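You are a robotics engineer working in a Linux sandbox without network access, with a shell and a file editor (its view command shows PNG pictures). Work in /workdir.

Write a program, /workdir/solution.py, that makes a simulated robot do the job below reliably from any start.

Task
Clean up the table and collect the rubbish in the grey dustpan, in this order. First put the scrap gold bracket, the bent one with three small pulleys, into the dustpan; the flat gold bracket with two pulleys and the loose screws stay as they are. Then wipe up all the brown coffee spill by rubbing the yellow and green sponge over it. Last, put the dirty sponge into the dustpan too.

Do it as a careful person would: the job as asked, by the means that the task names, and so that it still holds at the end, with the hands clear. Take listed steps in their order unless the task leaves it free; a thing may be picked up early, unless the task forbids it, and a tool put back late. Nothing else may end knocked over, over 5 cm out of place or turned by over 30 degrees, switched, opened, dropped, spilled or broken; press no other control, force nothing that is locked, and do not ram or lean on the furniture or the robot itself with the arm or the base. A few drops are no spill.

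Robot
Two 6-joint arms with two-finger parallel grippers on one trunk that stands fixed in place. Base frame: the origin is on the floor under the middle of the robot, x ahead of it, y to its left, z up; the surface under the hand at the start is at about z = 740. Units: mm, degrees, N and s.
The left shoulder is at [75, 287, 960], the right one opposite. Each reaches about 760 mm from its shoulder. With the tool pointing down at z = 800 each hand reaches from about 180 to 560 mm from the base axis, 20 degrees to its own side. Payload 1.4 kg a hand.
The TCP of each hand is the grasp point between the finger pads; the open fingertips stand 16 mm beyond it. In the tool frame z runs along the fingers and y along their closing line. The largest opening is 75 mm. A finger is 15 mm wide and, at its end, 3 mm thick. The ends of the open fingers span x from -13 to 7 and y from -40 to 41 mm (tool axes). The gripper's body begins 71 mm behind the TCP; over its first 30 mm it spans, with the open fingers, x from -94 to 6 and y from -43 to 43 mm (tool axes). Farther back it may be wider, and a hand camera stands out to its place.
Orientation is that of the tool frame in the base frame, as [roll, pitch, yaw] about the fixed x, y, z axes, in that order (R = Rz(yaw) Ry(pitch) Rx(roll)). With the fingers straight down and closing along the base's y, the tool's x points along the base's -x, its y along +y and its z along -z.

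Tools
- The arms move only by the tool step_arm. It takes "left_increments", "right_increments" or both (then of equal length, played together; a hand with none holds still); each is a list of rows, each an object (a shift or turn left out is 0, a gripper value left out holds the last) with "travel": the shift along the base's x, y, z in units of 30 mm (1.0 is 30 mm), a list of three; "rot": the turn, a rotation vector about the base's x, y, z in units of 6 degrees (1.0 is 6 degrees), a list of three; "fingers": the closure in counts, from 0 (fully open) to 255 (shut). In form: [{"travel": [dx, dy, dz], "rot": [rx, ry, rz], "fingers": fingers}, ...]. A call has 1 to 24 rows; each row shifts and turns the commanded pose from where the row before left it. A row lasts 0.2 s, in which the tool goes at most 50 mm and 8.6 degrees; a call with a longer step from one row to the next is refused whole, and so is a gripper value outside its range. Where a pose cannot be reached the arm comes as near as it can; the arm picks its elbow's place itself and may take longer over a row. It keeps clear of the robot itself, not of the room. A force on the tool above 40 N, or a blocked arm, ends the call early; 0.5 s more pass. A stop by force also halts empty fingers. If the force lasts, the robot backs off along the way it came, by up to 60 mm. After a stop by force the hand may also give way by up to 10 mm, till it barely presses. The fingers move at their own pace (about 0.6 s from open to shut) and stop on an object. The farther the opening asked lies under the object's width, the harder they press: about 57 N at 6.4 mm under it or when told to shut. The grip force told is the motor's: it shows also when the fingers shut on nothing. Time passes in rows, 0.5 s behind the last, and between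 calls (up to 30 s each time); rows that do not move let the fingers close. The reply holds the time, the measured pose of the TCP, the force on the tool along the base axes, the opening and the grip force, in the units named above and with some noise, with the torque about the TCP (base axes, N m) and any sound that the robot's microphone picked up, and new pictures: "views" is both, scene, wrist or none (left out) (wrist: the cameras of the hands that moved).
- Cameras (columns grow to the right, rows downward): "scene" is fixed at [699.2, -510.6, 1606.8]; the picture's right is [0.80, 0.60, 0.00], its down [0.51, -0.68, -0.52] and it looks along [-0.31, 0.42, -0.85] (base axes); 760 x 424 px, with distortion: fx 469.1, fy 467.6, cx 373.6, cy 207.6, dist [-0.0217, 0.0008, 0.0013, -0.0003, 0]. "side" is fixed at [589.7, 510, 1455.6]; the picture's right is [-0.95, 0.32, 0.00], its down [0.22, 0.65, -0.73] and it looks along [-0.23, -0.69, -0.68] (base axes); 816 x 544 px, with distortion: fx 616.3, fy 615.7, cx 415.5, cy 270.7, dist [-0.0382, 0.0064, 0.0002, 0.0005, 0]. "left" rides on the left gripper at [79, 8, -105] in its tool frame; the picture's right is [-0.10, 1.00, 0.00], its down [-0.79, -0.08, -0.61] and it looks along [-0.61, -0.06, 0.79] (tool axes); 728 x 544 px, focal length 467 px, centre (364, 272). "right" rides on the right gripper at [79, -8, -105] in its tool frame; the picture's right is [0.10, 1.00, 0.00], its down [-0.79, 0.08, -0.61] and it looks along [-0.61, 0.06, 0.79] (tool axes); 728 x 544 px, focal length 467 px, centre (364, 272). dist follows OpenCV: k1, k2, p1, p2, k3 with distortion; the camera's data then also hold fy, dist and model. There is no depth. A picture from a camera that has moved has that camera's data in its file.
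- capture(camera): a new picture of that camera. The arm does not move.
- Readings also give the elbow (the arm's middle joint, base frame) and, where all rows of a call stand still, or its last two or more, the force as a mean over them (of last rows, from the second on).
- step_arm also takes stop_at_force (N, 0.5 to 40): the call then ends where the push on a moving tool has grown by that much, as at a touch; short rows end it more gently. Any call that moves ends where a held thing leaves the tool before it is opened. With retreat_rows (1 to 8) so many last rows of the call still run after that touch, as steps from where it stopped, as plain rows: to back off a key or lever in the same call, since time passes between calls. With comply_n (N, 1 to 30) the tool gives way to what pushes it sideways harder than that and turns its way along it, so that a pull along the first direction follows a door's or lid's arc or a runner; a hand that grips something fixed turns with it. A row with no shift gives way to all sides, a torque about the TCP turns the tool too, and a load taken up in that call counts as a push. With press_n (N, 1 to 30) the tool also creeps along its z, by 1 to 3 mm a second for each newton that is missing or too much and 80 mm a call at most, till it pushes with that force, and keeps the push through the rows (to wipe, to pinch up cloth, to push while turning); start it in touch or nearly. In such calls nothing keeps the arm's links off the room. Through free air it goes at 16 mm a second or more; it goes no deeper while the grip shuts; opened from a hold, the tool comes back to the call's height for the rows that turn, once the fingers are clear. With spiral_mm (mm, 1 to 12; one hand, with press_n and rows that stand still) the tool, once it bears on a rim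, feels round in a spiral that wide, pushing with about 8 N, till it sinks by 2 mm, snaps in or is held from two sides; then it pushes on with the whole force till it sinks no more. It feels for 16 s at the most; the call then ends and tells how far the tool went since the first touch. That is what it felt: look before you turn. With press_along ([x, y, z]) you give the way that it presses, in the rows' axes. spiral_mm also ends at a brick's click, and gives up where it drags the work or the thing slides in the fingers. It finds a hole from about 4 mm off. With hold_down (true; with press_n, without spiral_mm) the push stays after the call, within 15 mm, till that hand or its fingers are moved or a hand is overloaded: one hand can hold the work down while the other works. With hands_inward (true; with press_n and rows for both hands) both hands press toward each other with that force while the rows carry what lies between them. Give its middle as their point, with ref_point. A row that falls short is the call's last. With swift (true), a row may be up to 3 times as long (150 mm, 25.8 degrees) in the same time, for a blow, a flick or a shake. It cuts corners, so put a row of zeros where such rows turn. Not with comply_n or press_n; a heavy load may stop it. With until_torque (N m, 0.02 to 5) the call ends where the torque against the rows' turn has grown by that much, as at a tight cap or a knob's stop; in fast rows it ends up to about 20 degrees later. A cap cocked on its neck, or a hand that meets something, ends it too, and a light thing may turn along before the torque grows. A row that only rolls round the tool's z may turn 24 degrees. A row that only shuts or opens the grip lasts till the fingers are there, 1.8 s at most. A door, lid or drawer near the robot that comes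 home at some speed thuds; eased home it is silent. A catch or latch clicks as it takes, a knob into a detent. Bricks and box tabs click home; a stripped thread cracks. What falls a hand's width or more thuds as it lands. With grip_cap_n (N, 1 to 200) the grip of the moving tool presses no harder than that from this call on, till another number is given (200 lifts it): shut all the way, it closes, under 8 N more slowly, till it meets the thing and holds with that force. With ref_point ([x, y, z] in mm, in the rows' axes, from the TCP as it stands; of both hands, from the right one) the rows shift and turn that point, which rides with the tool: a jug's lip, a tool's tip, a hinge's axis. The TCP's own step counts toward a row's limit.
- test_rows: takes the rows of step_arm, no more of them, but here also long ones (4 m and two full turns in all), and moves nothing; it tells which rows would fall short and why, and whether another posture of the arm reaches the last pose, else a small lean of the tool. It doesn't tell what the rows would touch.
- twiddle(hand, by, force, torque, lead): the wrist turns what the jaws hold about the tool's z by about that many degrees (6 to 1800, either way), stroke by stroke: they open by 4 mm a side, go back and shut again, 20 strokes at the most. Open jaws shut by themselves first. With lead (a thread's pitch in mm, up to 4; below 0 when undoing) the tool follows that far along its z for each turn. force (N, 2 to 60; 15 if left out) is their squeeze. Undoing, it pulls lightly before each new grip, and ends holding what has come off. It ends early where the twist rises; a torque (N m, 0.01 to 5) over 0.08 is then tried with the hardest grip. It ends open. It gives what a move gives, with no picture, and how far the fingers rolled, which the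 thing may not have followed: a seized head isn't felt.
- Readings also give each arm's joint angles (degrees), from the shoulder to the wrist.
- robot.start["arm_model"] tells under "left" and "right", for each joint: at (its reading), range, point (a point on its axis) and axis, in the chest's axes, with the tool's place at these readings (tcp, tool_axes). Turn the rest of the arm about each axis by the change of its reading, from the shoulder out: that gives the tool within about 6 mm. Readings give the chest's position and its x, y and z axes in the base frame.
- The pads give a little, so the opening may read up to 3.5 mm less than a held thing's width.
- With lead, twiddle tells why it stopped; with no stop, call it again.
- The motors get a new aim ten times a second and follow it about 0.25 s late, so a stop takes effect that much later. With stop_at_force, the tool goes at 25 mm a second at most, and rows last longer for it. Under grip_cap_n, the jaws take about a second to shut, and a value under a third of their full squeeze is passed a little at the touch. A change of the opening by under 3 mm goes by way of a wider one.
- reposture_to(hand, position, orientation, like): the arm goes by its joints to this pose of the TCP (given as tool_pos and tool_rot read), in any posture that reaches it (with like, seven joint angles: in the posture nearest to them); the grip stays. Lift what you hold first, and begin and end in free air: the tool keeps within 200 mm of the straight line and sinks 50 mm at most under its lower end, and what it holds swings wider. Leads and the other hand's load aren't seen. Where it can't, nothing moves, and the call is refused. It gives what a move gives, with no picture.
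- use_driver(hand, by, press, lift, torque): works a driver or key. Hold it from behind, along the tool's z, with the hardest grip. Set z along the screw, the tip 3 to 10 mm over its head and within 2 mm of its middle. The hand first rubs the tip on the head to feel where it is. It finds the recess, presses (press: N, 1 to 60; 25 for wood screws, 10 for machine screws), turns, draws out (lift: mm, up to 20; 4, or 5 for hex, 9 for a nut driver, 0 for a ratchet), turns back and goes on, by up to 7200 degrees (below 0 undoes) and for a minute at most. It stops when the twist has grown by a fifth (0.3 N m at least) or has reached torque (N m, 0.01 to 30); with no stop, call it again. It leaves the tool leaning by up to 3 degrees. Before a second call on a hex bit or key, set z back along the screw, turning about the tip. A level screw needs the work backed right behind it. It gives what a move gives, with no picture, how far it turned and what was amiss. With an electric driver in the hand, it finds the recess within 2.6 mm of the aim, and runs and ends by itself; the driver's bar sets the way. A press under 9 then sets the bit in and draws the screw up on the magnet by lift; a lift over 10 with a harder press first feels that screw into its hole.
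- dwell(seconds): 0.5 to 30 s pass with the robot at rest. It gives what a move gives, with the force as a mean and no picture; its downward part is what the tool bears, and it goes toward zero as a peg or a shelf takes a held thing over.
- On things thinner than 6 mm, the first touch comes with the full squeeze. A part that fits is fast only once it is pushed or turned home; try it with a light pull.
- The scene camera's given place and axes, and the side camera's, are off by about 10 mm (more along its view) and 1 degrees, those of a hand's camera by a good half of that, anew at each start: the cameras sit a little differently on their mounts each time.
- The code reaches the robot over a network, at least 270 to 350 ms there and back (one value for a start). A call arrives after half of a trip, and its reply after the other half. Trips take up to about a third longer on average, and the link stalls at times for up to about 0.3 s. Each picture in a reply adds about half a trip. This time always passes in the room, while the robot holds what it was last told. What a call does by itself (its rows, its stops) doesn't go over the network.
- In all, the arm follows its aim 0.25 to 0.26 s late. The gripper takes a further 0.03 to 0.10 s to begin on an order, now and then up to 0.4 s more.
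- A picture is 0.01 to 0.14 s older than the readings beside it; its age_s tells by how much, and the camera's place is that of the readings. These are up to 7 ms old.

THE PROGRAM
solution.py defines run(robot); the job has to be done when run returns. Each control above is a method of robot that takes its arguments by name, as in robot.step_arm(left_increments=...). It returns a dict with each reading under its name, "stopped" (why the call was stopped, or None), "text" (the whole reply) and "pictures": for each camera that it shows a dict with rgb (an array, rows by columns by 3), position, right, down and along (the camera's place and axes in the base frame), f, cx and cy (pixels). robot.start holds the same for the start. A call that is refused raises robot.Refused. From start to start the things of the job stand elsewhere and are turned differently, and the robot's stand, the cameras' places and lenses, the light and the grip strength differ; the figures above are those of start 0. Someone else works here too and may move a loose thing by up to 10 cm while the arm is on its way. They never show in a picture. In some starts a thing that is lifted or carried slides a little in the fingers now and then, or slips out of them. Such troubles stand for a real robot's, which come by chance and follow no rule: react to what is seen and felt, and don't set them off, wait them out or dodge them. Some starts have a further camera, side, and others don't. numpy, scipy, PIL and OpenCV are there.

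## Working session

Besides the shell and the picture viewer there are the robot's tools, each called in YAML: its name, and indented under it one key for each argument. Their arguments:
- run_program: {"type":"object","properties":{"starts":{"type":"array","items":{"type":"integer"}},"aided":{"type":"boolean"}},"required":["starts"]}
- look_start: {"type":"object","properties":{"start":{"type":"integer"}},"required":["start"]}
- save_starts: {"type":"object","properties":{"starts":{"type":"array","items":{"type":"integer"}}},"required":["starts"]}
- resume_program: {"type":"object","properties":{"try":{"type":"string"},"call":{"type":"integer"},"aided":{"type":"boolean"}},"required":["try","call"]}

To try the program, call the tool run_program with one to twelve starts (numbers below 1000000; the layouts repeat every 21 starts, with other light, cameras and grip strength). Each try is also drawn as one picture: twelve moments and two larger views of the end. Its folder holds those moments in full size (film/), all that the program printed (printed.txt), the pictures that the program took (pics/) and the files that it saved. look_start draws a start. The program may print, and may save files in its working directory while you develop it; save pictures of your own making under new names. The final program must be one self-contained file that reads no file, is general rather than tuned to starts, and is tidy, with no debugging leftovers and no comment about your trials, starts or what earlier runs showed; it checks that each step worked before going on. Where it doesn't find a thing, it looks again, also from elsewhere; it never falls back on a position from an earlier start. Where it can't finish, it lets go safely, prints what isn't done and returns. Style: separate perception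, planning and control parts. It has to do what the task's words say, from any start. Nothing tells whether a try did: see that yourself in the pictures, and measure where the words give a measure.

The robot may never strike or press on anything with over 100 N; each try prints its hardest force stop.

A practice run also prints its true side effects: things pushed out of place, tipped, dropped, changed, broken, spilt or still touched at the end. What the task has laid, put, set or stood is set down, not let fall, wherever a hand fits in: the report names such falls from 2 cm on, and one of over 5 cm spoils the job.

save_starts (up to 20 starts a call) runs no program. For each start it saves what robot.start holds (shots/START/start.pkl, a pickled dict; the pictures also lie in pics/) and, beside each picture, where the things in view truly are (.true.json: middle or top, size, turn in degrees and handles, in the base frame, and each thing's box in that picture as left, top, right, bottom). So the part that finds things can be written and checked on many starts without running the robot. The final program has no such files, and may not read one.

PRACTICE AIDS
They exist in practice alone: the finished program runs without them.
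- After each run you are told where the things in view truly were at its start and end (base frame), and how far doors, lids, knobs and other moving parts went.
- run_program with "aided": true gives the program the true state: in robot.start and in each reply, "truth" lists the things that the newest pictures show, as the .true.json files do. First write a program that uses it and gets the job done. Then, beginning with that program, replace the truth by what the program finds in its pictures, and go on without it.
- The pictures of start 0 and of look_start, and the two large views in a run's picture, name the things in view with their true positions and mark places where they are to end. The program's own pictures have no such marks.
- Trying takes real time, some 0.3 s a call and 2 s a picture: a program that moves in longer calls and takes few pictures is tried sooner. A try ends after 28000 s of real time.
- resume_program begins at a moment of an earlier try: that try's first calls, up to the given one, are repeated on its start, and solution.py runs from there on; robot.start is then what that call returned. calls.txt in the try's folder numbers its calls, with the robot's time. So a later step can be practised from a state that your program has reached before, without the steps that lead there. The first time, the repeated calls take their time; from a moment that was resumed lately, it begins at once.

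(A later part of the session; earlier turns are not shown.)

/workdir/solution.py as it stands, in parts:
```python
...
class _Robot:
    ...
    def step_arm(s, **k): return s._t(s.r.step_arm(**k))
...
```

```bash
cd /workdir/dev; cat p3.py; cat dbg.py; cat lib.py; cat mm.py
```

```text
# --------------------------------------------------------------------------------------------------
# Control
# --------------------------------------------------------------------------------------------------

class Trouble(Exception):
    """A step went wrong in a way that another attempt may mend."""


class Arm:
    """One arm's readings, the pose that it was last told, and its simple moves."""

    def __init__(self, robot, side):
        self.robot, self.side, self.reply = robot, side, robot.start
        joints = robot.start["arm_model"][side]["point"]
        self.reach = Reach(at_height(joints[0], joints[1][2]) + robot.start["chest position"])
        self.command, self.command_is_known = self.reading, True
        self.eye = HandEye(self._shot())
        self.grasp = None

    def read(self, name):
        return np.asarray(self.reply[f"{self.side}_{name}"], float)

    @property
    def reading(self):
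        return Pose(self.read("tool_pos"), turn("xyz", self.read("tool_rot")))

    @property
    def pose(self):
        return self.eye.corrected(self.reading)

    @property
    def aim(self):
        return self.eye.corrected(self.command)

    @property
    def opening(self):
        return float(self.read("width"))

    def feels_load(self):
        return self.opening > 3 and self.read("grip_force") > 2.5

    def parts(self):
        """Convex parts that enclose the arm and its hand."""
        cube = combinations(*[[-45, 45]] * 3)
        hand = [self.pose.to_base(part) for part in hand_parts(self.opening)]
        elbow, wrist = self.read("elbow"), self.pose.to_base(WRIST - WRIST_LINK * UP)
        return hand + [np.vstack([elbow + cube, end + cube]) for end in (self.reach.base, wrist)]

    def _shot(self):
        return Shot(self.reply["pictures"][self.side], self.reading, self.opening)

    def _send(self, rows, **options):
        try:
            self.reply = self.robot.step_arm(**{f"{self.side}_increments": rows}, **options)
            stopped = self.reply["stopped"]
        except self.robot.Refused as refusal:
            stopped = str(refusal)
        trace(self, rows, options)  #D
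        if stopped or "out of reach" in self.reply["text"]:
            self.command, self.command_is_known = self.reading, False
        if stopped:
            raise Trouble(f"the {self.side} arm was stopped: {stopped}")

    def follow(self, poses, stride=35.0, opening=None):
        fingers = {} if opening is None else {"fingers": closure(opening)}
        pending = [self.eye.as_read(pose) for pose in poses]
        while pending:
            pending, rows = plan_rows(self.command, pending, stride), []
            while pending and len(rows) < 24:
                shift, rotation = self.command.way_to(pending[0])
                rows.append({"travel": (shift / 30).tolist(), "rot": (rotation / 6).tolist(), **fingers})
                self.command = pending.pop(0)
            self._send(rows)

    def nudge(self, shift, stride=12.0):
        self.follow([self.aim.shifted(shift)], stride)

    def set_fingers(self, opening):
        self._send([{"fingers": closure(opening)}] + [{}] * 3, grip_cap_n=GRIP_FORCE)

    def shoot(self):
        self._send([{}], views="wrist")
        return self._shot()

    def look(self):
        return self.eye.view(self.shoot())

    def travel(self, goal, terrain, opening=None):
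        """Goes to a pose, or to as near over it as is safe, and arrives there from above."""
        body = hand_points(max(self.opening, opening or 0))
        if self.grasp:
            body = np.vstack([body, self.grasp.load()])
        for _ in range(2):
            self.follow(plan_travel(self.reach, self.aim, goal, body, terrain), opening=opening)
            if self.command_is_known:
                break
            self.command, self.command_is_known = self.reading, True
        if apart(self.pose.position, goal.position) > 30:
            raise Trouble(f"the {self.side} arm did not get where it was sent")

    def lower(self, goal, direction):
        """Feels its way down a line through the goal until the hand rests; gives its height over it."""
        slope, lost = direction / -direction[2], 0.0
        height = self.pose.position[2] - goal.position[2]
        for _ in range(30):
            step = np.clip(height / 3, 6, 15)
            astray = (goal.position - height * slope - self.pose.position) * (height > 10)
            self.nudge(step * slope + 0.7 * astray * LEVEL, stride=8.0)
            before, height = height, self.pose.position[2] - goal.position[2]
            lost = lost + step - (before - height) if before - height < step / 2 else 0.0
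            lag = self.pose.position[2] - self.aim.position[2]
            if lost > 7 and lag > np.interp(height, [8, 20], [11, 26]):
                self.nudge((3 - lost) * slope)
                return height
            if height < -25:
                break
        raise Trouble(f"the {self.side} hand did not meet the bench")

    def rise_to(self, z):
        for _ in range(6):
            missing = z - self.pose.position[2]
            if missing < 1.5:
                break
            self.nudge(missing * UP)

    def withdraw(self):
        """Backs the open hand out along its fingers, or lifts what it holds."""
        if self.pose.position[2] < TABLE_Z + 70:
            lifted = self.pose.shifted((28 if self.grasp else 12) * UP)
            self.follow([lifted, lifted.drawn_back(25 if self.grasp else 55)], stride=14.0)

    def let_go(self):
        opening, self.grasp = self.grasp.opening, None
        self.set_fingers(opening)
        self.withdraw()


def closure(opening):
    return int(round(255 * np.clip(1 - opening / FULL_OPENING, 0, 1)))


class Cleanup:
    """The job, step by step, with what is known of the bench."""

    def __init__(self, robot):
        self.robot = robot
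        self.arms = [Arm(robot, side) for side in ("left", "right")]
        self.camera_shifts = {name: np.zeros(3) for name in ("side", "scene")
                              if name in robot.start["pictures"]}
        self.clutter = np.zeros(BENCH.shape, bool)
        self.pan = None
        self.spills = {}
        self.things = {}
        self.wiped = False

    # ---- Looking and getting about

    def other(self, arm):
        return self.arms[1 - self.arms.index(arm)]

    def terrain(self, without=None, with_handle=True):
        things = [thing for kind, thing in self.things.items() if kind is not without]
        return Terrain(self.pan, self.clutter, things, with_handle)

    def rest(self, arm):
        pose = plan_rest(arm.reach)
        if not arm.grasp and np.linalg.norm(arm.pose.position - pose.position) > 30:
            arm.travel(pose, self.terrain(), FULL_OPENING)

    def send(self, arm, pose, opening=None):
        self.rest(self.other(arm))
        arm.travel(pose, self.terrain(), opening)

    def shoot(self, arm, place, distance, aside=0.0):
        self.send(arm, plan_look(arm.reach, arm.eye.mount, place, distance, aside), FULL_OPENING)
        return arm.shoot()

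    def look_at(self, arm, place, distance=250.0):
        return arm.eye.view(self.shoot(arm, place, distance))

    def fixed_view(self, name):
        picture = self.robot.capture(camera=name)["pictures"][name]
        view = View(picture, self.camera_shifts[name] + picture["position"], picture_axes(picture))
        view.hide([part for arm in self.arms for part in arm.parts()], 2)
        return view

    def searching_views(self):
        """Ever more laborious looks: the fixed cameras, again with the arms away, then the hands'."""
        yield from map(self.fixed_view, self.camera_shifts)
        for arm in self.arms:
            self.rest(arm)
        yield from map(self.fixed_view, self.camera_shifts)
        for arm in self.arms[::-1]:
            for x, share in ((420, 0.1), (420, 1.0), (600, 1.2), (620, 0.3)):
                if not arm.grasp:
                    yield self.look_at(arm, np.array([x, share * arm.reach.base[1], TABLE_Z]), 420)

    def search(self, find):
        return (found for view in self.searching_views() for found in find(view))

    def recognise(self, kind, view, lenience=0.0):
        return [thing for thing in kind.find(view) if thing.size[1] > BENT_WIDTH - lenience]

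    def map_clutter(self, view, thing=None):
        parts = self.pan.parts()
        if thing:
            parts.append(replace(thing, size=np.add(thing.size, [6, 4, 0])).points())
        clutter, seen = find_clutter(view, parts)
        near = seen & (apart(BENCH.xy, view.origin) < 1.7 * (view.origin[2] - TABLE_Z))
        self.clutter[near] = clutter[near]

    def pan_has_moved(self):
        """Looks for the dustpan again, and takes note if it stands elsewhere."""
        pans = [pan for name in self.camera_shifts for pan in find_dustpans(self.fixed_view(name))]
        corners = self.pan.parts()[0]
        if not pans or any(apart(pan.parts()[0], corners).mean() < 20 for pan in pans):
            return False
        note("PAN MOVED", self.pan, pans)  #D
        self.pan = pans[0]
        return True

    def survey(self):
        """Finds the dustpan and the spill, and makes all the cameras agree on the spill's place."""
        self.pan = next(self.search(find_dustpans), None)
        spill = next(self.search(find_spills), None)
        if self.pan is None or spill is None:
            raise Trouble(f"the {'dustpan' if spill else 'spill'} was not found")
        for arm in self.arms:
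            looks = ((370, 0.3), (370, -0.3), (290, 0.0), (220, 0.0))
            shots = [self.shoot(arm, spill.centre, distance, aside) for distance, aside in looks]
            arm.eye.seat_camera(shots)
            spill = self.spills[arm] = arm.eye.level(shots)
            note("spill", arm.side, spill and spill.centre)  #D
            if spill is None:
                raise Trouble(f"the {arm.side} hand's camera did not see all of the spill")
        for arm in self.arms:
            self.rest(arm)
        pans = []
        for name, shift in self.camera_shifts.items():
            view = self.fixed_view(name)
            for seen in find_spills(view):
                if seen.whole and apart(seen.centre, spill.centre) < 90:
                    shift += spill.centre - seen.centre
                    view.origin += spill.centre - seen.centre
            pans += find_dustpans(view)
        if pans:
            alike = [pan.origin for pan in pans if apart(pan.origin, pans[0].origin) < 50]
            self.pan = replace(pans[0], origin=np.mean(alike, axis=0))
        check("pan", self.pan)  #D

    # ---- Picking up and setting down

    def best_grasp(self, arm, kind, thing, plan_uses):
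        grasps = plan_grasps(arm.reach, kind, thing, self.terrain(without=kind))
        return choose_grasp(grasps, lambda grasp: plan_uses(arm, grasp))

    def examine(self, arm, kind, place):
        """Looks closely at a thing and at what lies round it."""
        for _ in range(3):
            view = self.look_at(arm, place)
            thing = next(iter(self.recognise(kind, view)), None)
            if thing is None:
                return None
            if thing.whole and apart(thing.centre, place) < 45:
                break
            place = thing.centre
        self.map_clutter(view, thing)
        self.things[kind] = thing
        check(kind.name, thing, "examine", view)  #D
        return thing

    def locate(self, kind, arm=None):
        """Finds a thing and measures it with the given hand's camera, or with the nearer hand's."""
        for rough in self.search(lambda view: self.recognise(kind, view, lenience=3.0)):
            check(kind.name, rough, "rough")  #D
            nearer = min(self.arms, key=lambda arm: apart(arm.reach.base, rough.centre))
            thing = self.examine(arm or nearer, kind, rough.centre)
            if thing:
                return arm or nearer, thing
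        raise Trouble(f"the {kind.name} was not found")

    def offset_seen(self, arm, grasp):
        """How far the thing lies from the grasp: along the finger pads, across them, and in yaw."""
        view = arm.look()
        things = [thing for thing in grasp.kind.find(view)
                  if apart(thing.centre, grasp.thing.centre) < 40]
        check(grasp.kind.name, things[0] if things else None, "servo", view)  #D
        if not things:
            raise Trouble(f"the {grasp.kind.name} is no longer where it was seen")
        closing = grasp.pose.rotation[:, 1] * LEVEL
        offset = (things[0].centre - grasp.thing.centre) * LEVEL
        across = closing * (offset @ closing) / (closing @ closing)
        yaw = skew(things[0].yaw, grasp.thing.yaw)
        note("offset", offset - across, across, yaw)  #D
        if np.linalg.norm(across) > 18 or abs(yaw) > 30:
            raise Trouble(f"the {grasp.kind.name} has moved")
        return offset - across, across, yaw

    def pick_up(self, arm, grasp):
        kind, hover = grasp.kind, grasp.thing.size[2] + HOVER_CLEARANCE
        show_grasp(self, arm, grasp)  #D
        self.send(arm, grasp.pose.drawn_back(hover + 22), grasp.opening)
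        arm.follow([grasp.pose.drawn_back(hover)], stride=12.0)
        along, across, yaw = self.offset_seen(arm, grasp)
        shift, yaw = along / 2 + across, grasp.thing.yaw + yaw * (kind is SPONGE)
        for _ in range(3):
            grasp = grasp.moved(grasp.thing.centre + shift, yaw)
            height = arm.lower(grasp.pose.shifted(-kind.tip_height * UP), grasp.pose.rotation[:, 2])
            note("touch", height, arm.eye.sag)  #D
            if height + arm.eye.sag > 17:
                raise Trouble(f"the fingers met something on their way down to the {kind.name}")
            arm.eye.sag += height
            along, across, _ = self.offset_seen(arm, grasp)
            shift = along + across
            if np.linalg.norm(along) < 10:
                break
            arm.follow([grasp.pose.drawn_back(hover + 10)], stride=14.0)
            arm.follow([grasp.pose.shifted(shift).drawn_back(hover - 10)], stride=12.0)
        if kind.tip_height > 2:
            arm.rise_to(grasp.pose.position[2])
        arm.set_fingers(grasp.squeezed)
        closing = arm.pose.rotation[:, 1]
        centre = grasp.thing.centre + along
        centre += closing * (closing @ (arm.pose.position - centre)) * LEVEL
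        arm.grasp = replace(grasp, pose=arm.pose, thing=replace(grasp.thing, centre=centre))
        if not arm.feels_load():
            raise Trouble(f"the fingers missed the {kind.name}")
        self.things.pop(kind, None)
        arm.withdraw()
        self.check_load(arm)

    def check_load(self, arm):
        view = arm.look()
        between = view.silhouette(arm.pose.to_base(combinations([-25, 25], [-15, 15], [0, 25]))) > 0
        share = np.mean((view.gold() | view.green())[between])
        check(arm.grasp.kind.name, None, f"held {share:.2f} w {arm.opening}", view, arm)  #D
        if share < 0.05 or not arm.feels_load():
            name = arm.grasp.kind.name
            arm.let_go()
            raise Trouble(f"the {name} is not in the hand")

    def carry(self, arm, plan_uses):
        """Brings the held thing over the best place for it."""
        spots = plan_uses(arm, arm.grasp)
        if not spots:
            self.put_back(arm)
            raise Trouble("no free place is within reach")
        show_grasp(self, arm, spots[0])  #D
        self.send(arm, spots[0].pose)
        return spots[0]

    def set_down(self, arm, spot):
        self.check_load(arm)
        height = arm.lower(spot.pose, -UP)
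        note("set down", height)  #D
        if height > 25:
            raise Trouble(f"the {spot.kind.name} met something on its way down")
        self.things[spot.kind] = spot.thing
        arm.let_go()

    def put_back(self, arm):
        self.send(arm, arm.grasp.pose)
        self.set_down(arm, arm.grasp)

    # ---- What can be done with a grasp

    def spots_in_pan(self, arm, grasp):
        places = pan_places(self.pan, grasp.kind)
        return plan_set_downs(arm.reach, grasp, places, self.terrain(without=grasp.kind))

    def spots_to_pass_on(self, arm, grasp):
        """Free places between the arms, where the other hand can take the thing."""
        terrain = self.terrain(without=grasp.kind)
        offsets = combinations([0], [0, -25, 25], [0]) if self.wiped else \
            combinations([-50, 0, 50], [-150, -110, 110, 150], [0])
        spots = plan_set_downs(arm.reach, grasp, self.spills[arm].centre + offsets, terrain)
        spots = [replace(spot, cost=spot.cost + taking.cost) for spot in spots
                 for taking in plan_grasps(self.other(arm).reach, spot.kind, spot.thing, terrain)[:1]]
        return sorted(spots, key=lambda spot: spot.cost)

    def wipes(self, arm, grasp):
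        return plan_wipes(arm.reach, grasp, self.spills[arm].outline, self.terrain(without=SPONGE),
                          self.terrain(without=SPONGE, with_handle=False))

    def take(self, kind, plan_uses):
        """Gets a thing into a hand that can make the given use of it, by way of the bench if need be."""
        holder = next((arm for arm in self.arms if arm.grasp), None)
        for _ in range(3):
            if holder and plan_uses(holder, holder.grasp):
                return holder
            if holder:
                self.set_down(holder, self.carry(holder, self.spots_to_pass_on))
            looker, thing = self.locate(kind, holder and self.other(holder))
            self.pan_has_moved()
            for uses in (plan_uses, self.spots_to_pass_on):
                options = [(arm, self.best_grasp(arm, kind, thing, uses)) for arm in self.arms]
                options = [(arm, grasp) for arm, grasp in options if grasp]
                if options:
                    break
            else:
                raise Trouble(f"the {kind.name} is out of reach")
            holder, grasp = min(options, key=lambda pair: pair[1].cost + 3 * (pair[0] is not looker))
            if holder is not looker:
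                thing = self.examine(holder, kind, thing.centre) or thing
                grasp = self.best_grasp(holder, kind, thing, uses) or grasp
            self.pick_up(holder, grasp)
        raise Trouble(f"no way was found to hold the {kind.name}")

    # ---- The steps of the job

    def lies_in_pan(self, arm, kind):
        thing = self.examine(arm, kind, self.things[kind].centre) if kind in self.things else None
        self.pan_has_moved()
        return thing is not None and self.pan.holds(thing.centre)

    def put_in_pan(self, kind):
        arm = self.take(kind, self.spots_in_pan)
        spot = self.carry(arm, self.spots_in_pan)
        if self.pan_has_moved():
            raise Trouble("the dustpan has moved")
        self.set_down(arm, spot)
        if not self.lies_in_pan(arm, kind):
            raise Trouble(f"the {kind.name} is not seen in the dustpan")

    def rub(self, arm, ends, rounds=3):
        """Rubs from stroke end to stroke end, aiming beyond each by what the hand fell short of it."""
        self.send(arm, ends[0])
        self.check_load(arm)
        height = arm.lower(ends[0], -UP)
        note("rub touch", height)  #D
        if abs(height) > 14:
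            self.put_back(arm)
            raise Trouble("the sponge has shifted in the fingers")
        leads = np.tile((height - WIPE_DEPTH) * UP, (len(ends.position), 1))
        for stroke in range(1, rounds * len(leads) + 1):
            index = stroke % len(leads)
            arm.follow([ends[index].shifted(leads[index])], stride=20.0)
            leads[index] += 0.9 * (ends[index].position - arm.pose.position) * LEVEL
            leads[index, :2] = leads[index, :2].clip(-28, 28)
            note("stroke", index, arm.pose.position - ends[index].position)  #D
        arm.withdraw()

    def stains(self, arm):
        """What a hand's camera still finds of the spill, counted from the spill's middle."""
        spill = self.spills[arm]
        for aside in (0.0, 0.35, -0.35):
            view = arm.eye.view(self.shoot(arm, spill.centre, 260, aside))
            view.hide(self.pan.parts() + self.other(arm).parts(), 8)
            stains, in_sight = find_stains(view, spill)
            show_stains(view, spill, stains, in_sight)  #D
            if len(stains) >= 4:
                return stains - spill.centre
            if in_sight > 0.97:
                break
        return np.empty((0, 3))

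    def wipe(self):
        self.clutter &= apart(BENCH.xy, self.spills[self.arms[0]].centre) > 75
        arm = self.take(SPONGE, self.wipes)
        wipe = self.wipes(arm, arm.grasp)[0]
        note("wipe", wipe.cost, wipe.stroke_ends.position, arm.reach.posture(wipe.stroke_ends[0]))  #D
        self.rub(arm, wipe.stroke_ends)
        self.wiped = True
        spill = self.spills[arm]
        aside = spill.centre + [0, np.copysign(150, arm.reach.base[1]), 0]
        terrain = self.terrain()
        self.carry(arm, lambda arm, grasp: plan_set_downs(arm.reach, grasp, aside[None], terrain))
        stains = self.stains(self.other(arm))
        if len(stains):
            spill.outline = flat_hull(np.vstack([spill.outline, spill.centre + stains]))
            raise Trouble("some coffee is left on the table")

    def recover(self):
        """Frees the hands after trouble; what is still held stays held."""
        for arm in self.arms:
            if arm.grasp and not arm.feels_load():
                arm.let_go()
            else:
                arm.withdraw()

    def persist(self, step):
        """Tries a step until it works; gives the last trouble if it never does."""
        trouble = None
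        for _ in range(ATTEMPTS):
            try:
                if trouble:
                    self.recover()
                step()
                return None
            except Trouble as new_trouble:
                trouble = new_trouble
                print("TROUBLE", trouble); note("TROUBLE", trouble)  #D
        return trouble

    def clear_hands(self):
        for arm in self.arms:
            if arm.grasp:
                self.put_back(arm)
            self.rest(arm)

    def run(self):
        steps = [("survey the bench", self.survey),
                 ("put the bent bracket into the dustpan", lambda: self.put_in_pan(BRACKET)),
                 ("wipe up the coffee", self.wipe),
                 ("put the sponge into the dustpan", lambda: self.put_in_pan(SPONGE))]
        for index, (_, step) in enumerate(steps):
            trouble = self.persist(step)
            if trouble:
                print(f"Not done: {'; '.join(name for name, _ in steps[index:])} ({trouble}).")
                break
        else:
            print("Done: the bracket and the sponge lie in the dustpan and the coffee is wiped up.")
        trouble = self.persist(self.clear_hands)
        if trouble:
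            print(f"Not done: clear the hands ({trouble}).")


def run(robot):
    Cleanup(robot).run()


import os, pickle, time, traceback
np.set_printoptions(precision=1, suppress=True, linewidth=250)
_TR = open('trace.txt', 'w'); _TRUTH = {}; _N = [0, 0]; _LOG = []
_NAMES = {'bracket': 'three pulley bracket', 'sponge': 'sponge', 'pan': 'dustpan'}
def note(*a):
    print('#', *[round(float(x), 2) if isinstance(x, (float, np.floating)) else x for x in a], file=_TR, flush=True)
def trace(arm, rows, options):
    r = arm.reply; s, w = arm.command.way_to(arm.reading)
    extra = [l for l in r['text'].split('\n') if not l.startswith(('t:', 'left_', 'right_', 'chest', 'truth'))]
    print(_N[1], arm.side[0], 't', r['t'], 'n', len(rows), 'p', arm.reading.position, 'e', s, w, 'f', arm.read('ft_force'), 'w', arm.opening, arm.read('grip_force'), 'sl %.0f' % arm.reach.slack(arm.command), r['stopped'] or '', ' | '.join(extra)[:300], file=_TR, flush=True)
def _save(tag, im):
    _N[0] += 1; cv2.imwrite('d%03d_%s.jpg' % (_N[0], tag), np.ascontiguousarray(im[..., ::-1]))
_vi = View.__init__
def _init(self, picture, *a, **k):
    _vi(self, picture, *a, **k); self.rgb = np.asarray(picture['rgb'], np.uint8)
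View.__init__ = _init
def check(name, thing, tag='', view=None, arm=None):
    t = _TRUTH.get(_NAMES[name]); e = ''
    if t and thing is not None:
        c = thing.origin if name == 'pan' else thing.centre
        e = ('err', c - t['centre'], 'yaw', round(float(skew(thing.yaw, t['yaw']))))
    if t and arm: e = ('in hand', arm.pose.to_tool(np.array(t['centre'])), 'thought', arm.grasp.pose.to_tool(arm.grasp.thing.centre))
    note('check', name, tag, thing and (thing.centre, round(float(thing.yaw)), np.array(getattr(thing, 'size', 0)), bool(getattr(thing, 'whole', 1))), *e)
    if view is not None:
        im = view.rgb.copy(); im[cv2.morphologyEx(view.visible, cv2.MORPH_GRADIENT, disc(1)) > 0] = (0, 90, 255)
        if thing is not None:
            for k in (0, 1): cv2.polylines(im, [np.int32(view.project(thing.points()[np.array([0, 2, 6, 4]) + k]))], True, (255, 0, 0))
        _save(name + '_' + tag.split()[0], im)
def show_grasp(job, arm, g):
    note('plan', arm.side, g.kind.name, 'cost', g.cost, 'at', g.pose.position, 'posture', arm.reach.posture(g.pose), 'zxy', Rotation.from_matrix(g.pose.rotation @ FINGERS_DOWN).as_euler('ZXY', degrees=True), 'thing yaw', g.thing.yaw, 'open', g.opening, 'slack', arm.reach.slack(g.pose))
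    H = job.terrain(without=g.kind).heights; im = cv2.resize(np.dstack([np.uint8(255 - H * 3.5)] * 3), None, fx=2, fy=2)
    for P, col in ((g.pose.to_base(hand_points(g.opening)), None), (g.thing.points(5), (0, 160, 0))):
        for p in P[np.argsort(-P[:, 2])]:
            u = (p[:2] - BENCH.low) / BENCH.cell * 2; h = int(np.clip((p[2] - TABLE_Z) * 4, 0, 255))
            cv2.circle(im, (int(u[1]), int(u[0])), 1, col or (255 - h, 0, h), -1)
    _save('plan', im[::-1, ::-1])
def show_stains(view, spill, stains, share):
    note('stains', len(stains), share); im = view.rgb.copy()
    cv2.polylines(im, [np.int32(view.project(spill.centre + (spill.outline - spill.centre) * 1.3))], True, (0, 0, 255))
    for u in np.int32(view.project(stains[::7])): cv2.circle(im, tuple(map(int, u)), 0, (255, 0, 0))
    _save('stains', im)
class _Robot:
    def __init__(s, r): s.r = r; s.start = r.start; s.Refused = r.Refused; s._t(r.start)
    def _t(s, o):
        for t in o.get('truth') or []: _TRUTH[t['name']] = t
        if o.get('pictures'): _LOG.append((_N[1], {k: v for k, v in o.items() if k != 'text'}))
        _N[1] += 1
        return o
    def step_arm(s, **k): return s._t(s.r.step_arm(**k))
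    def capture(s, **k): return s._t(s.r.capture(**k))
_run = run
def run(robot):
    try: _run(_Robot(robot))
    except Exception: traceback.print_exc(file=_TR); raise
    finally:
        _TR.flush()
        for _, o in _LOG: o['pictures'] = {n: dict(c, rgb=cv2.imencode('.png', np.asarray(c['rgb']))[1]) for n, c in o['pictures'].items()}
        pickle.dump(_LOG, open('log.pkl', 'wb'))
def note(*a): pass
exec(''.join(open(f'/workdir/dev/p{i}.py').read() for i in range(4)))
from mont import load,mont
import pickle,glob,time
np.set_printoptions(precision=1,suppress=True,linewidth=200)
def loadlog(run):
    L=pickle.load(open(f'/workdir/runs/{run}/log.pkl','rb'))
    for _,o in L:
        for c in o['pictures'].values(): c['rgb']=cv2.imdecode(c['rgb'],1)
    return L
def shot(o,h): return Shot(o['pictures'][h],Pose(np.array(o[h+'_tool_pos']),turn('xyz',o[h+'_tool_rot'])),o[h+'_width'])
import sys,glob,cv2,os
from mont import mont
fs=[f for p in sys.argv[3:] for f in sorted(glob.glob('/workdir/runs/'+p))]
mont([cv2.resize(cv2.imread(f)[...,::-1],(728,544) if 'plan' not in f else None,fx=728/928,fy=728/928) for f in fs],int(sys.argv[1]),'/workdir/dev/pics/a.png',float(sys.argv[2]),[f.split('_start')[1][:-4] for f in fs])
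```

```bash
cd /workdir/runs; ls; grep -h "out of reach" 009*/trace.txt | cut -c1-420 | head -12; echo; for d in 009*; do echo $d; wc -l $d/trace.txt; done
```

```text
003_start0
004_start0
004_start21
005_start18
005_start8
006_start21
007_start0
007_start21
008_start10
008_start11
008_start17
008_start2
009_start0
009_start2
009_start3
009_start7
49 r t 82.6 n 1 p [ 670.4 -114.   781.8] e [-1.2 -1.7 12.6] [ 0.3 -0.8  0.3] f [-4.5 -2.   3.2] w 57.0 0.0 sl -10  right hand out of reach, approached as far as the arm can: row 1 (row 1: the arm is stretched; short by 8.0 mm and 0.0 degrees) | right joints allow a turn about the tool's z of: [0.0, 0.0]
51 r t 84.7 n 1 p [ 671.2 -113.9  776.1] e [-4.5 -0.3  6.3] [ 0.  -0.1  0. ] f [-3.5 -1.5  1.7] w 57.0 0.2 sl -11  right hand out of reach, approached as far as the arm can: row 1 (row 1: the arm is stretched; short by 7.0 mm and 0.0 degrees) | right joints allow a turn about the tool's z of: [10.0, 0.0]
53 r t 86.8 n 1 p [ 670.4 -114.2  764.1] e [-6.1 -0.7  0. ] [-0.   0.4 -0. ] f [-0.9  0.2  0.4] w 57.0 0.1 sl -11  right hand out of reach, approached as far as the arm can: row 1 (row 1: the arm is stretched; short by 8.0 mm and 0.0 degrees) | right joints allow a turn about the tool's z of: [0.0, 0.0]
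55 r t 89.3 n 1 p [ 673.4 -113.8  762.8] e [-2.3  0.  10.7] [ 0.1 -0.7  0. ] f [-1.5 -0.8  2.3] w 57.0 0.1 sl -11  right hand out of reach, approached as far as the arm can: row 1 (row 1: the arm is stretched; short by 8.0 mm and 0.0 degrees) | right joints allow a turn about the tool's z of: [0.0, 0.0]
57 r t 91.4 n 1 p [ 674.2 -114.   762.4] e [-4.5 -0.6 11.6] [ 0.  -0.2  0. ] f [-0.9 -0.2  3.9] w 57.0 0.0 sl -11  right hand out of reach, approached as far as the arm can: row 1 (row 1: the arm is stretched; short by 7.0 mm and 0.0 degrees) | right joints allow a turn about the tool's z of: [10.0, 0.0]
59 r t 93.8 n 1 p [ 674.4 -114.2  762.4] e [-5.1 -0.6 12. ] [ 0.1  0.  -0. ] f [-3.1 -0.8  4.3] w 57.0 0.0 sl -11  right hand out of reach, approached as far as the arm can: row 1 (row 1: the arm is stretched; short by 8.0 mm and 0.0 degrees) | right joints allow a turn about the tool's z of: [0.0, 0.0]
83 r t 131.2 n 1 p [ 673.6 -126.4  763.2] e [-5.4 -3.4 13.6] [ 0.6 -0.5  0.6] f [ 5.2 -1.1  2.7] w 54.0 0.1 sl -13  right hand out of reach, approached as far as the arm can: row 1 (row 1: the arm is stretched; short by 7.0 mm and 0.0 degrees) | right joints allow a turn about the tool's z of: [20.0, 0.0]
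85 r t 133.6 n 1 p [ 675.3 -125.8  762.7] e [-3.5 -1.2 11.5] [ 0.  -0.4 -0. ] f [-5.1 -0.6  3.3] w 54.1 0.4 sl -11  right hand out of reach, approached as far as the arm can: row 1 (row 1: the arm is stretched; short by 8.0 mm and 0.0 degrees) | right joints allow a turn about the tool's z of: [0.0, 0.0]
97 r t 148.1 n 1 p [ 670.6 -117.8  770.3] e [-4.7 -0.8  2.3] [-0.2 -0.2  0.1] f [-5.3 -1.5  2. ] w 54.1 0.0 sl -11  right hand out of reach, approached as far as the arm can: row 1 (row 1: the arm is stretched; short by 7.0 mm and 0.0 degrees) | right joints allow a turn about the tool's z of: [20.0, 0.0]
123 r t 188.7 n 7 p [ 669.5 -124.   766.2] e [ 28.1   5.  -57.1] [ 0.2 -1.5 -0.3] f [ 6.9  1.  -1.6] w 53.6 0.1 sl 11  right hand out of reach, approached as far as the arm can: row 2 (row 2: the arm is stretched; short by 11.0 mm and 1.0 degrees) | right joints allow a turn about the tool's z of: [20.0, 0.0]
125 r t 190.5 n 16 p [ 666.8 -125.   811.2] e [ 71.4  18.8 -65.3] [ 38.1  10.2 -84.7] f [-3.7 -0.6  2. ] w 75.0 0.1 sl 26  right hand out of reach, approached as far as the arm can: row 2 (row 2: the arm is stretched; short by 13.0 mm and 0.0 degrees) | right joints allow a turn about the tool's z of: [0.0, 0.0]
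126 r t 191.6 n 14 p [ 654.8 -128.1  802.7] e [ 59.4  15.7 -73.8] [ 35.1  12.  -85.9] f [ 2.7  0.  -3.3] w 75.0 0.0 sl 26  right hand out of reach, approached as far as the arm can: row 1 (row 1: the arm can't take that pose from this posture; short by 10.0 mm and 0.0 degrees) | right joints allow a turn about the tool's z of: [0.0, 0.0]

009_start0
265 009_start0/trace.txt
009_start2
123 009_start2/trace.txt
009_start3
108 009_start3/trace.txt
009_start7
109 009_start7/trace.txt
```

```bash
cd /workdir/runs; sed 's/ | right joints allow.*//; s/right joints allow.*//; s/right hand out of reach, approached as far as the arm can/OOR/' 009_start0/trace.txt | awk '($1>=42 && $1<=64) || ($1>=121 && $1<=134)' | grep -v '^#' | cut -c1-190
```

```text
42 r t 74.5 n 5 p [ 652.4 -132.4  826.3] e [  0.6  -2.3 -11.5] [0.  0.5 0.3] f [ 5.8  2.1 -1.8] w 57.0 0.0 sl 4  
43 r t 75.9 n 3 p [ 656.  -119.3  820.6] e [ 0.5 -3.1  2.8] [0.1 0.  0.3] f [-14.5  -5.    0.2] w 57.0 0.0 sl 1  
44 r t 77.2 n 2 p [ 662.7 -116.2  809.4] e [ 2.7 -2.5  5.2] [ 0.2 -0.5  0.4] f [7.5 1.  0.7] w 57.0 0.0 sl -2  
45 r t 78.5 n 2 p [ 663.8 -115.9  801.3] e [ 2.2 -2.7  7. ] [ 0.2 -0.2  0.4] f [0.7 0.3 2.1] w 57.0 0.1 sl -2  
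46 r t 79.5 n 1 p [ 665.2 -115.5  795.5] e [ 1.4 -2.7  8.3] [ 0.2 -0.2  0.4] f [ 0.2 -0.4  1.5] w 57.0 0.0 sl -4  
47 r t 80.5 n 1 p [ 667.4 -114.8  789.8] e [ 1.1 -2.2  8.6] [ 0.2 -0.3  0.3] f [-2.7 -1.3  2.3] w 57.0 0.1 sl -6  
48 r t 81.6 n 1 p [ 671.7 -113.5  780.7] e [ 2.8 -1.   5.5] [ 0.4 -1.2  0.3] f [-4.1 -1.4  1.7] w 57.0 0.0 sl -8  
49 r t 82.6 n 1 p [ 670.4 -114.   781.8] e [-1.2 -1.7 12.6] [ 0.3 -0.8  0.3] f [-4.5 -2.   3.2] w 57.0 0.0 sl -10  OOR: row 1 (row 1: the arm is stretched; short by 8.0 mm and 0.0 degrees)
50 r t 83.6 n 1 p [ 674.3 -112.9  778.8] e [1.2 0.9 3. ] [ 0.3 -0.9  0. ] f [-3.4 -0.9  1.7] w 57.0 0.0 sl -8  
51 r t 84.7 n 1 p [ 671.2 -113.9  776.1] e [-4.5 -0.3  6.3] [ 0.  -0.1  0. ] f [-3.5 -1.5  1.7] w 57.0 0.2 sl -11  OOR: row 1 (row 1: the arm is stretched; short by 7.0 mm and 0.0 degrees)
52 r t 85.7 n 1 p [ 670.3 -114.2  763.6] e [-3.6 -0.5 -6.5] [-0.   0.5 -0. ] f [-2.2  0.   0.8] w 57.0 0.1 sl -8  
53 r t 86.8 n 1 p [ 670.4 -114.2  764.1] e [-6.1 -0.7  0. ] [-0.   0.4 -0. ] f [-0.9  0.2  0.4] w 57.0 0.1 sl -11  OOR: row 1 (row 1: the arm is stretched; short by 8.0 mm and 0.0 degrees)
54 r t 88.3 n 1 p [ 673.7 -113.3  762.8] e [0.6 0.7 4.7] [ 0.1 -0.8  0. ] f [-1.4 -1.   2.6] w 57.0 0.0 sl -9  
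55 r t 89.3 n 1 p [ 673.4 -113.8  762.8] e [-2.3  0.  10.7] [ 0.1 -0.7  0. ] f [-1.5 -0.8  2.3] w 57.0 0.1 sl -11  OOR: row 1 (row 1: the arm is stretched; short by 8.0 mm and 0.0 degrees)
56 r t 90.3 n 1 p [ 674.2 -114.   762.4] e [-1.9 -0.4  5.6] [ 0.1 -0.2  0. ] f [-1.4 -1.2  3.4] w 57.0 0.1 sl -9  
57 r t 91.4 n 1 p [ 674.2 -114.   762.4] e [-4.5 -0.6 11.6] [ 0.  -0.2  0. ] f [-0.9 -0.2  3.9] w 57.0 0.0 sl -11  OOR: row 1 (row 1: the arm is stretched; short by 7.0 mm and 0.0 degrees)
58 r t 92.7 n 1 p [ 674.4 -114.2  762.3] e [-2.5 -0.4  5.9] [ 0.1  0.  -0. ] f [-1.3 -1.1  3.9] w 57.0 0.0 sl -9  
59 r t 93.8 n 1 p [ 674.4 -114.2  762.4] e [-5.1 -0.6 12. ] [ 0.1  0.  -0. ] f [-3.1 -0.8  4.3] w 57.0 0.0 sl -11  OOR: row 1 (row 1: the arm is stretched; short by 8.0 mm and 0.0 degrees)
60 r t 94.8 n 1 p [ 665.9 -116.1  747.9] e [-11.2  -2.1  -8.5] [-0.1  2.3  0.1] f [-3.1 -0.3  3.4] w 57.1 0.3 sl -9  
61 r t 96.8 n 6 p [ 640.6 -121.4  788.3] e [ -1.9  -3.1 -26.6] [-0.2  1.1 -0.3] f [ 7.2  0.8 -2.2] w 57.0 0.1 sl 11  
64 r t 103.2 n 22 p [ 289.3 -332.4  971.3] e [ -0.6  -2.4 -21. ] [-1.3 -0.6 -0.4] f [-1.3  1.1 -1.4] w 74.9 0.0 sl 16  
121 r t 186.2 n 1 p [ 659.5 -126.5  759.2] e [-3.4 -0.3  5.3] [-1.2  1.2  0.1] f [-3.7 -0.3  1. ] w 53.6 0.2 sl -2  
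122 r t 187.2 n 1 p [ 665.2 -125.2  756.3] e [-0.3  0.5  8.4] [-1.   0.2  0.2] f [ 2.5  0.2 -1.9] w 53.6 0.1 sl -4  
123 r t 188.7 n 7 p [ 669.5 -124.   766.2] e [ 28.1   5.  -57.1] [ 0.2 -1.5 -0.3] f [ 6.9  1.  -1.6] w 53.6 0.1 sl 11  OOR: row 2 (row 2: the arm is stretched; short by 11.0 mm and 1.0 degre
125 r t 190.5 n 16 p [ 666.8 -125.   811.2] e [ 71.4  18.8 -65.3] [ 38.1  10.2 -84.7] f [-3.7 -0.6  2. ] w 75.0 0.1 sl 26  OOR: row 2 (row 2: the arm is stretched; short by 13.0 mm and 0.0 d
126 r t 191.6 n 14 p [ 654.8 -128.1  802.7] e [ 59.4  15.7 -73.8] [ 35.1  12.  -85.9] f [ 2.7  0.  -3.3] w 75.0 0.0 sl 26  OOR: row 1 (row 1: the arm can't take that pose from this posture; 
127 r t 193.6 n 6 p [ 641.  -129.1  888.3] e [ 8.1  1.9 18.6] [ 0.7 -3.2  0.1] f [-3.4 -1.  -1.6] w 75.0 0.0 sl 2  
129 r t 197.8 n 14 p [ 601.  -148.7  885.9] e [ 4.7 -0.6  9.4] [1.8 1.2 0.5] f [ 0.8  0.2 -1.1] w 75.0 0.1 sl 26  
130 r t 198.9 n 1 p [ 600.9 -148.4  885.8] e [ 4.6 -0.3  9.3] [1.8 1.2 0.5] f [4.  0.6 0.6] w 75.0 0.1 sl 26  
133 r t 205.8 n 14 p [ 615.6 -141.3  862.2] e [3.3 2.5 9.9] [ 0.2 -1.5  0.5] f [8.6 1.7 0.1] w 52.5 0.2 sl 37  
134 r t 207.2 n 3 p [ 623.6 -139.6  850.4] e [ 1.7  2.1 20.1] [ 0.3 -1.8  0.5] f [-8.9 -2.3 -0.4] w 52.5 0.0 sl 32  
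```

```bash
cd /workdir/runs; grep -c press_n */calls.txt; grep -c reposture */calls.txt; grep -h press_n */calls.txt | head -5 | cut -c1-250; ls /workdir/dev; ls 004_start0 | head -20
```

```text
003_start0/calls.txt:0
004_start0/calls.txt:0
004_start21/calls.txt:0
005_start18/calls.txt:0
005_start8/calls.txt:0
006_start21/calls.txt:0
007_start0/calls.txt:0
007_start21/calls.txt:0
008_start10/calls.txt:0
008_start11/calls.txt:0
008_start17/calls.txt:0
008_start2/calls.txt:0
009_start0/calls.txt:0
009_start2/calls.txt:0
009_start3/calls.txt:0
009_start7/calls.txt:0
003_start0/calls.txt:0
004_start0/calls.txt:0
004_start21/calls.txt:0
005_start18/calls.txt:0
005_start8/calls.txt:0
006_start21/calls.txt:0
007_start0/calls.txt:0
007_start21/calls.txt:0
008_start10/calls.txt:0
008_start11/calls.txt:0
008_start17/calls.txt:0
008_start2/calls.txt:0
009_start0/calls.txt:0
009_start2/calls.txt:0
009_start3/calls.txt:0
009_start7/calls.txt:0
base.py
build.sh
camerr.py
dbg.py
e1.py
e2.py
e3.py
e4.py
e5.py
lib.py
mm.py
mont.py
overview.py
p0.py
p1.py
p2.py
p3.py
pan.py
pics
sp.py
t.py
t2.py
t3.py
t4.py
trace.txt
v1.py
v2.py
v3.py
calls.txt
film
film.png
log.pkl
pics
printed.txt
solution.py
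```

```bash
cd /workdir/dev; cat t4.py; grep -l press_n *.py
```

```text
from lib import *
from pan import truthof
from base import Kin
class R: pass
for i in range(21):
    r=R(); r.start=load(i); J=Cleanup(r); t0=time.time()
    tp=truthof(i,'dustpan'); tb=truthof(i,'three pulley bracket'); ts=truthof(i,'sponge')
    J.pan=Dustpan(at_height(tp['centre'],740),tp['yaw'])
    c=r.start['pictures']['side']; v=View(c,c['position'],picture_axes(c)); sp=find_spills(v)[0]; so=find_sponges(v)[0]
    off=(sp.centre-[462,18,740]+25)%50-25; sp=Spill(sp.centre-off,sp.outline-off,True); so.centre=np.array(ts['centre'],float)
    J.spills={a:sp for a in J.arms}; L,Rr=J.arms
    b=Thing(np.array(tb['centre'],float),tb['yaw'],(56,29,27))
    out=[]
    def desc(a,g):
        if not g: return None
        k=Kin(r.start,a.side); q,e=k.ik(g.pose.position,g.pose.rotation)
        return a.side[0],round(float(g.cost),1),np.int32(a.reach.posture(g.pose)).tolist(),round(float(e),1)
    g=J.best_grasp(Rr,BRACKET,b,J.spots_in_pan); out.append(desc(Rr,g))
    gl=J.best_grasp(L,SPONGE,so,J.wipes); out.append(desc(L,gl)); out.append(desc(Rr,J.best_grasp(Rr,SPONGE,so,J.wipes)))
    J.wiped=True
    if gl:
        s=J.spots_to_pass_on(L,gl)[0]; out.append(round(float(J.wipes(L,gl)[0].cost),1)); out.append(desc(Rr,J.best_grasp(Rr,SPONGE,s.thing,J.spots_in_pan)))
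    lk=plan_look(Rr.reach,Rr.eye.mount,b.centre,250)
    print(i,*out,lk.position,Rr.reach.posture(lk)[1].round(),round(time.time()-t0,1))
e3.py
```

```bash
cd /workdir/dev; grep -n press_n e3.py | cut -c1-220; grep -l press_n ../runs/*/solution.py; head -3 ../runs/009_start7/calls.txt | cut -c1-200; grep -i -h "press" ../runs/00[5678]*/printed.txt | head -12 | cut -c1-230
```

```text
24:        L.rows([{'travel':[0.33,0,0]}]*2+[{'travel':[-0.33,0,0]}]*4+[{'travel':[0.33,0,0]}]*2,press_n=5,views='both',tag='rub')
28:        L.rows([{}]*3+[{'travel':[0,-0.33,0]}]*5+[{'travel':[0,0.33,0]}]*5,press_n=5,views='both',tag='rub')
../runs/006_start21/solution.py
1 0.2 s capture
2 1.3 s capture
3 4.1 s step_arm
```

```bash
cd /workdir/dev; grep -B2 -A2 "rub" ../runs/006_start21/printed.txt | head -24 | cut -c1-260
```

```text
(no output)
```

```bash
cd /workdir/dev; ls ../runs/006_start21 | head; cat e3.py | cut -c1-200 | sed -n 12,32p; grep -h "rub" ../runs/006_start21/*.txt | head -12 | cut -c1-300
```

```text
calls.txt
film
film.png
log.pkl
pics
printed.txt
solution.py
trace.txt
        e=max([k[1]-k[0],k[2]-k[1]],key=lambda v:np.hypot(*v[:2])); yaw=(np.degrees(np.arctan2(e[1],e[0]))+110)%180-110
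        G=rz(yaw-0.8)@DOWN
        L.go([c[0],c[1],840],G,hold=2)
        L.go([c[0],c[1],800],G,hold=2); settle(L,[c[0],c[1],800])
        L.go(L.cp+[0,0,-35],step=8,hold=1,views='wrist',tag='down')
        for f in (40,55,70,85):
            L.rows([{'fingers':f},{},{}],views='wrist' if f in (55,85) else 'none',tag=f'close{f}')
        L.go(L.cp+[0,0,35],step=8,hold=1,views='both',tag='lift')
        L.go([462,50,L.cp[2]],hold=1,views='both',tag='over')
        L.go([462,50,768],step=8,hold=2,tag='down')
        for k in range(5): L.go(L.cp+[0,0,-4],hold=2,tag='down')
        L.rows([{}],views='both',tag='on')
        L.rows([{'travel':[0.33,0,0]}]*2+[{'travel':[-0.33,0,0]}]*4+[{'travel':[0.33,0,0]}]*2,press_n=5,views='both',tag='rub')
        z=L.cp[2]
        L.go(L.cp+[0,0,50],step=10,tag='up'); L.go(L.cp+[0,70,0],views='both',tag='look'); LOG.append(('side',robot.capture(camera='side')))
        L.go(L.cp+[0,-70,0]); L.go(L.cp+[0,0,-45],step=10,hold=1,tag='down')
        L.rows([{}]*3+[{'travel':[0,-0.33,0]}]*5+[{'travel':[0,0.33,0]}]*5,press_n=5,views='both',tag='rub')
        L.go(L.cp+[0,0,50],step=10,tag='up'); L.go(L.cp+[0,70,0],views='both',tag='look'); LOG.append(('side',robot.capture(camera='side')))
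    finally: dump()
rub left t 34.3 p [468.8  44.5 759.5] err [ 6.8 -5.5 11.5] [-1.  -1.9 -0.1] f [-9.6  4.6  7.7] w 50.2 5.3 q [27.8 64.2 56.7 56.9 90.  52.3] None
rub left t 45.8 p [471.5  24.7 758.2] err [  9.5 -25.3   5.2] [-4.1 -2.9 -0.2] f [ 5.6 -6.5  5.5] w 50.4 5.2 q [28.9 65.1 55.5 55.  87.7 53.4] None
```

```bash
cd /workdir/dev; cat > e6.py <<'EOF'
import numpy as np
np.set_printoptions(precision=1,suppress=True)
def run(robot):
    def show(tag,r):
        extra=[l for l in r['text'].split('\n') if not l.startswith(('t:','left_','right_','chest','truth')) and 'allow a turn' not in l]
        print(tag,r['t'],np.array(r['right_tool_pos']),np.array(r['right_tool_rot']),np.array(r['right_joint angles']),r['stopped'],' '.join(extra)[:200]); return r
    def go(d,n,tag):
        return show(tag,robot.step_arm(right_increments=[{'travel':list(np.array(d)/30/n)}]*n))
    r0=robot.start; p0=np.array(r0['right_tool_pos']); rot0=r0['right_tool_rot']
    go([150,0,-60],6,'a')
    go([0,0,-30],2,'down'); go([0,0,30],2,'up')
    r=go([200,0,0],10,'oor')
    r=go([-60,0,0],3,'back')
    go([0,0,-30],2,'down'); r=go([0,0,30],2,'up')
    for like in (r['right_joint angles'], list(r['right_joint angles'])+[0], None):
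        try:
            k={} if like is None else {'like':list(like)}
            r=show('repost',robot.reposture_to(hand='right',position=list(p0+[150,0,-60]),orientation=list(rot0),**k)); break
        except robot.Refused as e: print('refused',e)
    go([0,0,-30],2,'down'); r=go([0,0,30],2,'up')
    r=show('repost same',robot.reposture_to(hand='right',position=r['right_tool_pos'],orientation=r['right_tool_rot'],**k))
    go([0,0,-30],2,'down'); r=go([0,0,30],2,'up')
    r=go([200,0,0],10,'oor')
    try: r=show('repost oor',robot.reposture_to(hand='right',position=r['right_tool_pos'],orientation=r['right_tool_rot'],**k))
    except robot.Refused as e: print('refused',e)
    r=show('repost nolike',robot.reposture_to(hand='right',position=list(p0+[150,0,-60]),orientation=list(rot0)))
EOF
cp e6.py ../solution.py
```

```text
(no output)
```

run_program:
  starts: [0]
  aided: true

```text
start 0: the program ran to its end; ended at 20 s after 16 calls; force stops 0; side effects: dust sponge was laid on the spill, not wiped over it; picture: runs/010_start0/film.png
truly, at the start (base frame, mm): three pulley bracket middle [679.0, -134.0, 753.0], turned -74.0 degrees; dustpan middle [445.0, -232.0, 772.0], turned -90.0 degrees; sponge middle [451.0, 140.0, 756.0]; sorting tray middle [628.0, -335.0, 750.0], turned -90.0 degrees; dial cord pulley middle [670.0, -133.0, 756.0], turned to -0.0 degrees (shut 0.0, open 360.0); snapped dial cord middle [647.0, -46.0, 751.0]; dial cord pulley middle [679.0, -128.0, 747.0], turned to -0.0 degrees (shut 0.0, open 360.0); dial cord pulley middle [620.0, 122.0, 749.0], turned to -0.0 degrees (shut 0.0, open 360.0); dial cord pulley middle [674.0, -113.0, 744.0], turned to 0.0 degrees (shut 0.0, open 360.0); 13 mm flat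 washer middle [623.0, 29.0, 740.0], turned -39.0 degrees; two pulley bracket middle [629.0, 110.0, 746.0], turned -90.0 degrees
truly, at the end (base frame, mm): three pulley bracket middle [679.0, -134.0, 753.0], turned -74.0 degrees; dustpan middle [445.0, -232.0, 772.0], turned -90.0 degrees; sponge middle [451.0, 140.0, 756.0]; sorting tray middle [628.0, -335.0, 750.0], turned -90.0 degrees; dial cord pulley middle [670.0, -133.0, 756.0], turned to -0.0 degrees (shut 0.0, open 360.0); dial cord pulley middle [679.0, -128.0, 747.0], turned to -0.0 degrees (shut 0.0, open 360.0); dial cord pulley middle [674.0, -113.0, 744.0], turned to 0.0 degrees (shut 0.0, open 360.0); snapped dial cord middle [647.0, -46.0, 751.0]; 5 mm pan head screw middle [636.0, -37.0, 742.0], turned -81.0 degrees; 6 mm pan head screw middle [639.0, -31.0, 742.0], turned -65.0 degrees; split washer middle [629.0, -16.0, 740.0], turned -28.0 degrees; 5 mm pan head screw middle [620.0, -5.0, 742.0], turned 107.0 degrees; 5 mm pan head screw middle [640.0, -16.0, 742.0], turned -66.0 degrees; 7 mm pan head screw middle [627.0, -4.0, 742.0], turned 147.0 degrees; 6 mm pan head screw middle [648.0, -17.0, 742.0], turned -77.0 degrees; 5 mm pan head screw middle [651.0, -19.0, 742.0], turned 102.0 degrees
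truly, parts that move: dial cord pulley turns from 0 (shut) to 360 (open) degrees: -0 at the start, -0 to -0 on the way, -0 at the end; dial cord pulley turns from 0 (shut) to 360 (open) degrees: -0 at the start, -0 to -0 on the way, -0 at the end; dial cord pulley turns from 0 (shut) to 360 (open) degrees: -0 at the start, -0 to -0 on the way, -0 at the end; dial cord pulley turns from 0 (shut) to 360 (open) degrees: 0 at the start, 0 to 0 on the way, 0 at the end
a 2.0 [ 479.  -214.2  938.7] [-179.7    0.1 -180. ] [10.6 50.5  0.  41.6 87.9 90.4 10.7] None 
down 3.3 [ 480.2 -213.7  908.8] [-179.6    0.   180. ] [10.7 49.6  0.  50.1 80.4 90.4 10.7] None 
up 4.5 [ 479.  -214.   937.3] [-179.6   -0.1  180. ] [10.6 50.7  0.  41.5 87.9 90.4 10.7] None 
oor 5.5 [ 479.6 -214.5  937.3] [-179.6   -0.1  180. ] [10.6 51.1  0.  40.9 88.2 90.4 10.6] None right hand out of reach, approached as far as the arm can: row 1 (row 1: joint 4 at its end (1 is at the shoulder); short by 20.0 mm and 0.0 degrees)
back 6.9 [ 417.1 -217.1  927.9] [-179.3   -1.5 -179.7] [11.9 33.3  0.  73.6 74.8 90.4 11.5] None 
down 8.1 [ 420.2 -216.4  905.4] [-179.6   -0.2 -179.7] [11.9 33.2  0.  78.6 68.5 90.4 11.5] None 
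up 9.3 [ 418.8 -217.2  928.2] [-179.4   -1.3 -179.8] [11.8 33.3  0.  73.5 74.6 90.4 11.6] None 
repost 10.7 [ 479.6 -213.3  940.8] [-179.7    0.6  180. ] [10.7 50.2  0.  41.5 87.8 90.4 10.7] None 
down 12.0 [ 479.6 -213.7  906.6] [-179.6    0.   180. ] [10.7 49.3  0.  51.2 79.6 90.4 10.7] None 
up 13.2 [ 478.2 -214.   935.5] [-179.6   -0.1  180. ] [10.7 50.2  0.  42.9 87.1 90.4 10.7] None 
repost same 14.3 [ 478.4 -213.5  936. ] [-179.6    0.   180. ] [10.7 50.2  0.  42.8 87.1 90.4 10.7] None 
down 15.5 [ 478.6 -213.9  904.2] [-179.6   -0.2 -180. ] [10.7 49.2  0.  51.9 79.2 90.4 10.7] None 
up 16.7 [ 478.  -213.3  935.3] [-179.6   -0.1 -180. ] [10.8 50.2  0.  42.9 87.  90.4 10.7] None 
oor 17.7 [ 481.9 -213.   937.3] [-179.7    0.3 -180. ] [10.7 51.3  0.  40.4 88.1 90.4 10.7] None right hand out of reach, approached as far as the arm can: row 1 (row 1: joint 4 at its end (1 is at the shoulder); short by 17.0 mm and 0.0 degrees)
repost oor 18.7 [ 482.4 -212.5  937.4] [-179.7    0.6 -179.9] [10.8 51.1  0.  40.7 87.7 90.4 10.7] None 
repost nolike 19.7 [ 479.8 -213.7  933.9] [-179.5   -0.2  180. ] [10.7 51.   0.  41.8 87.4 90.5 10.7] None
```

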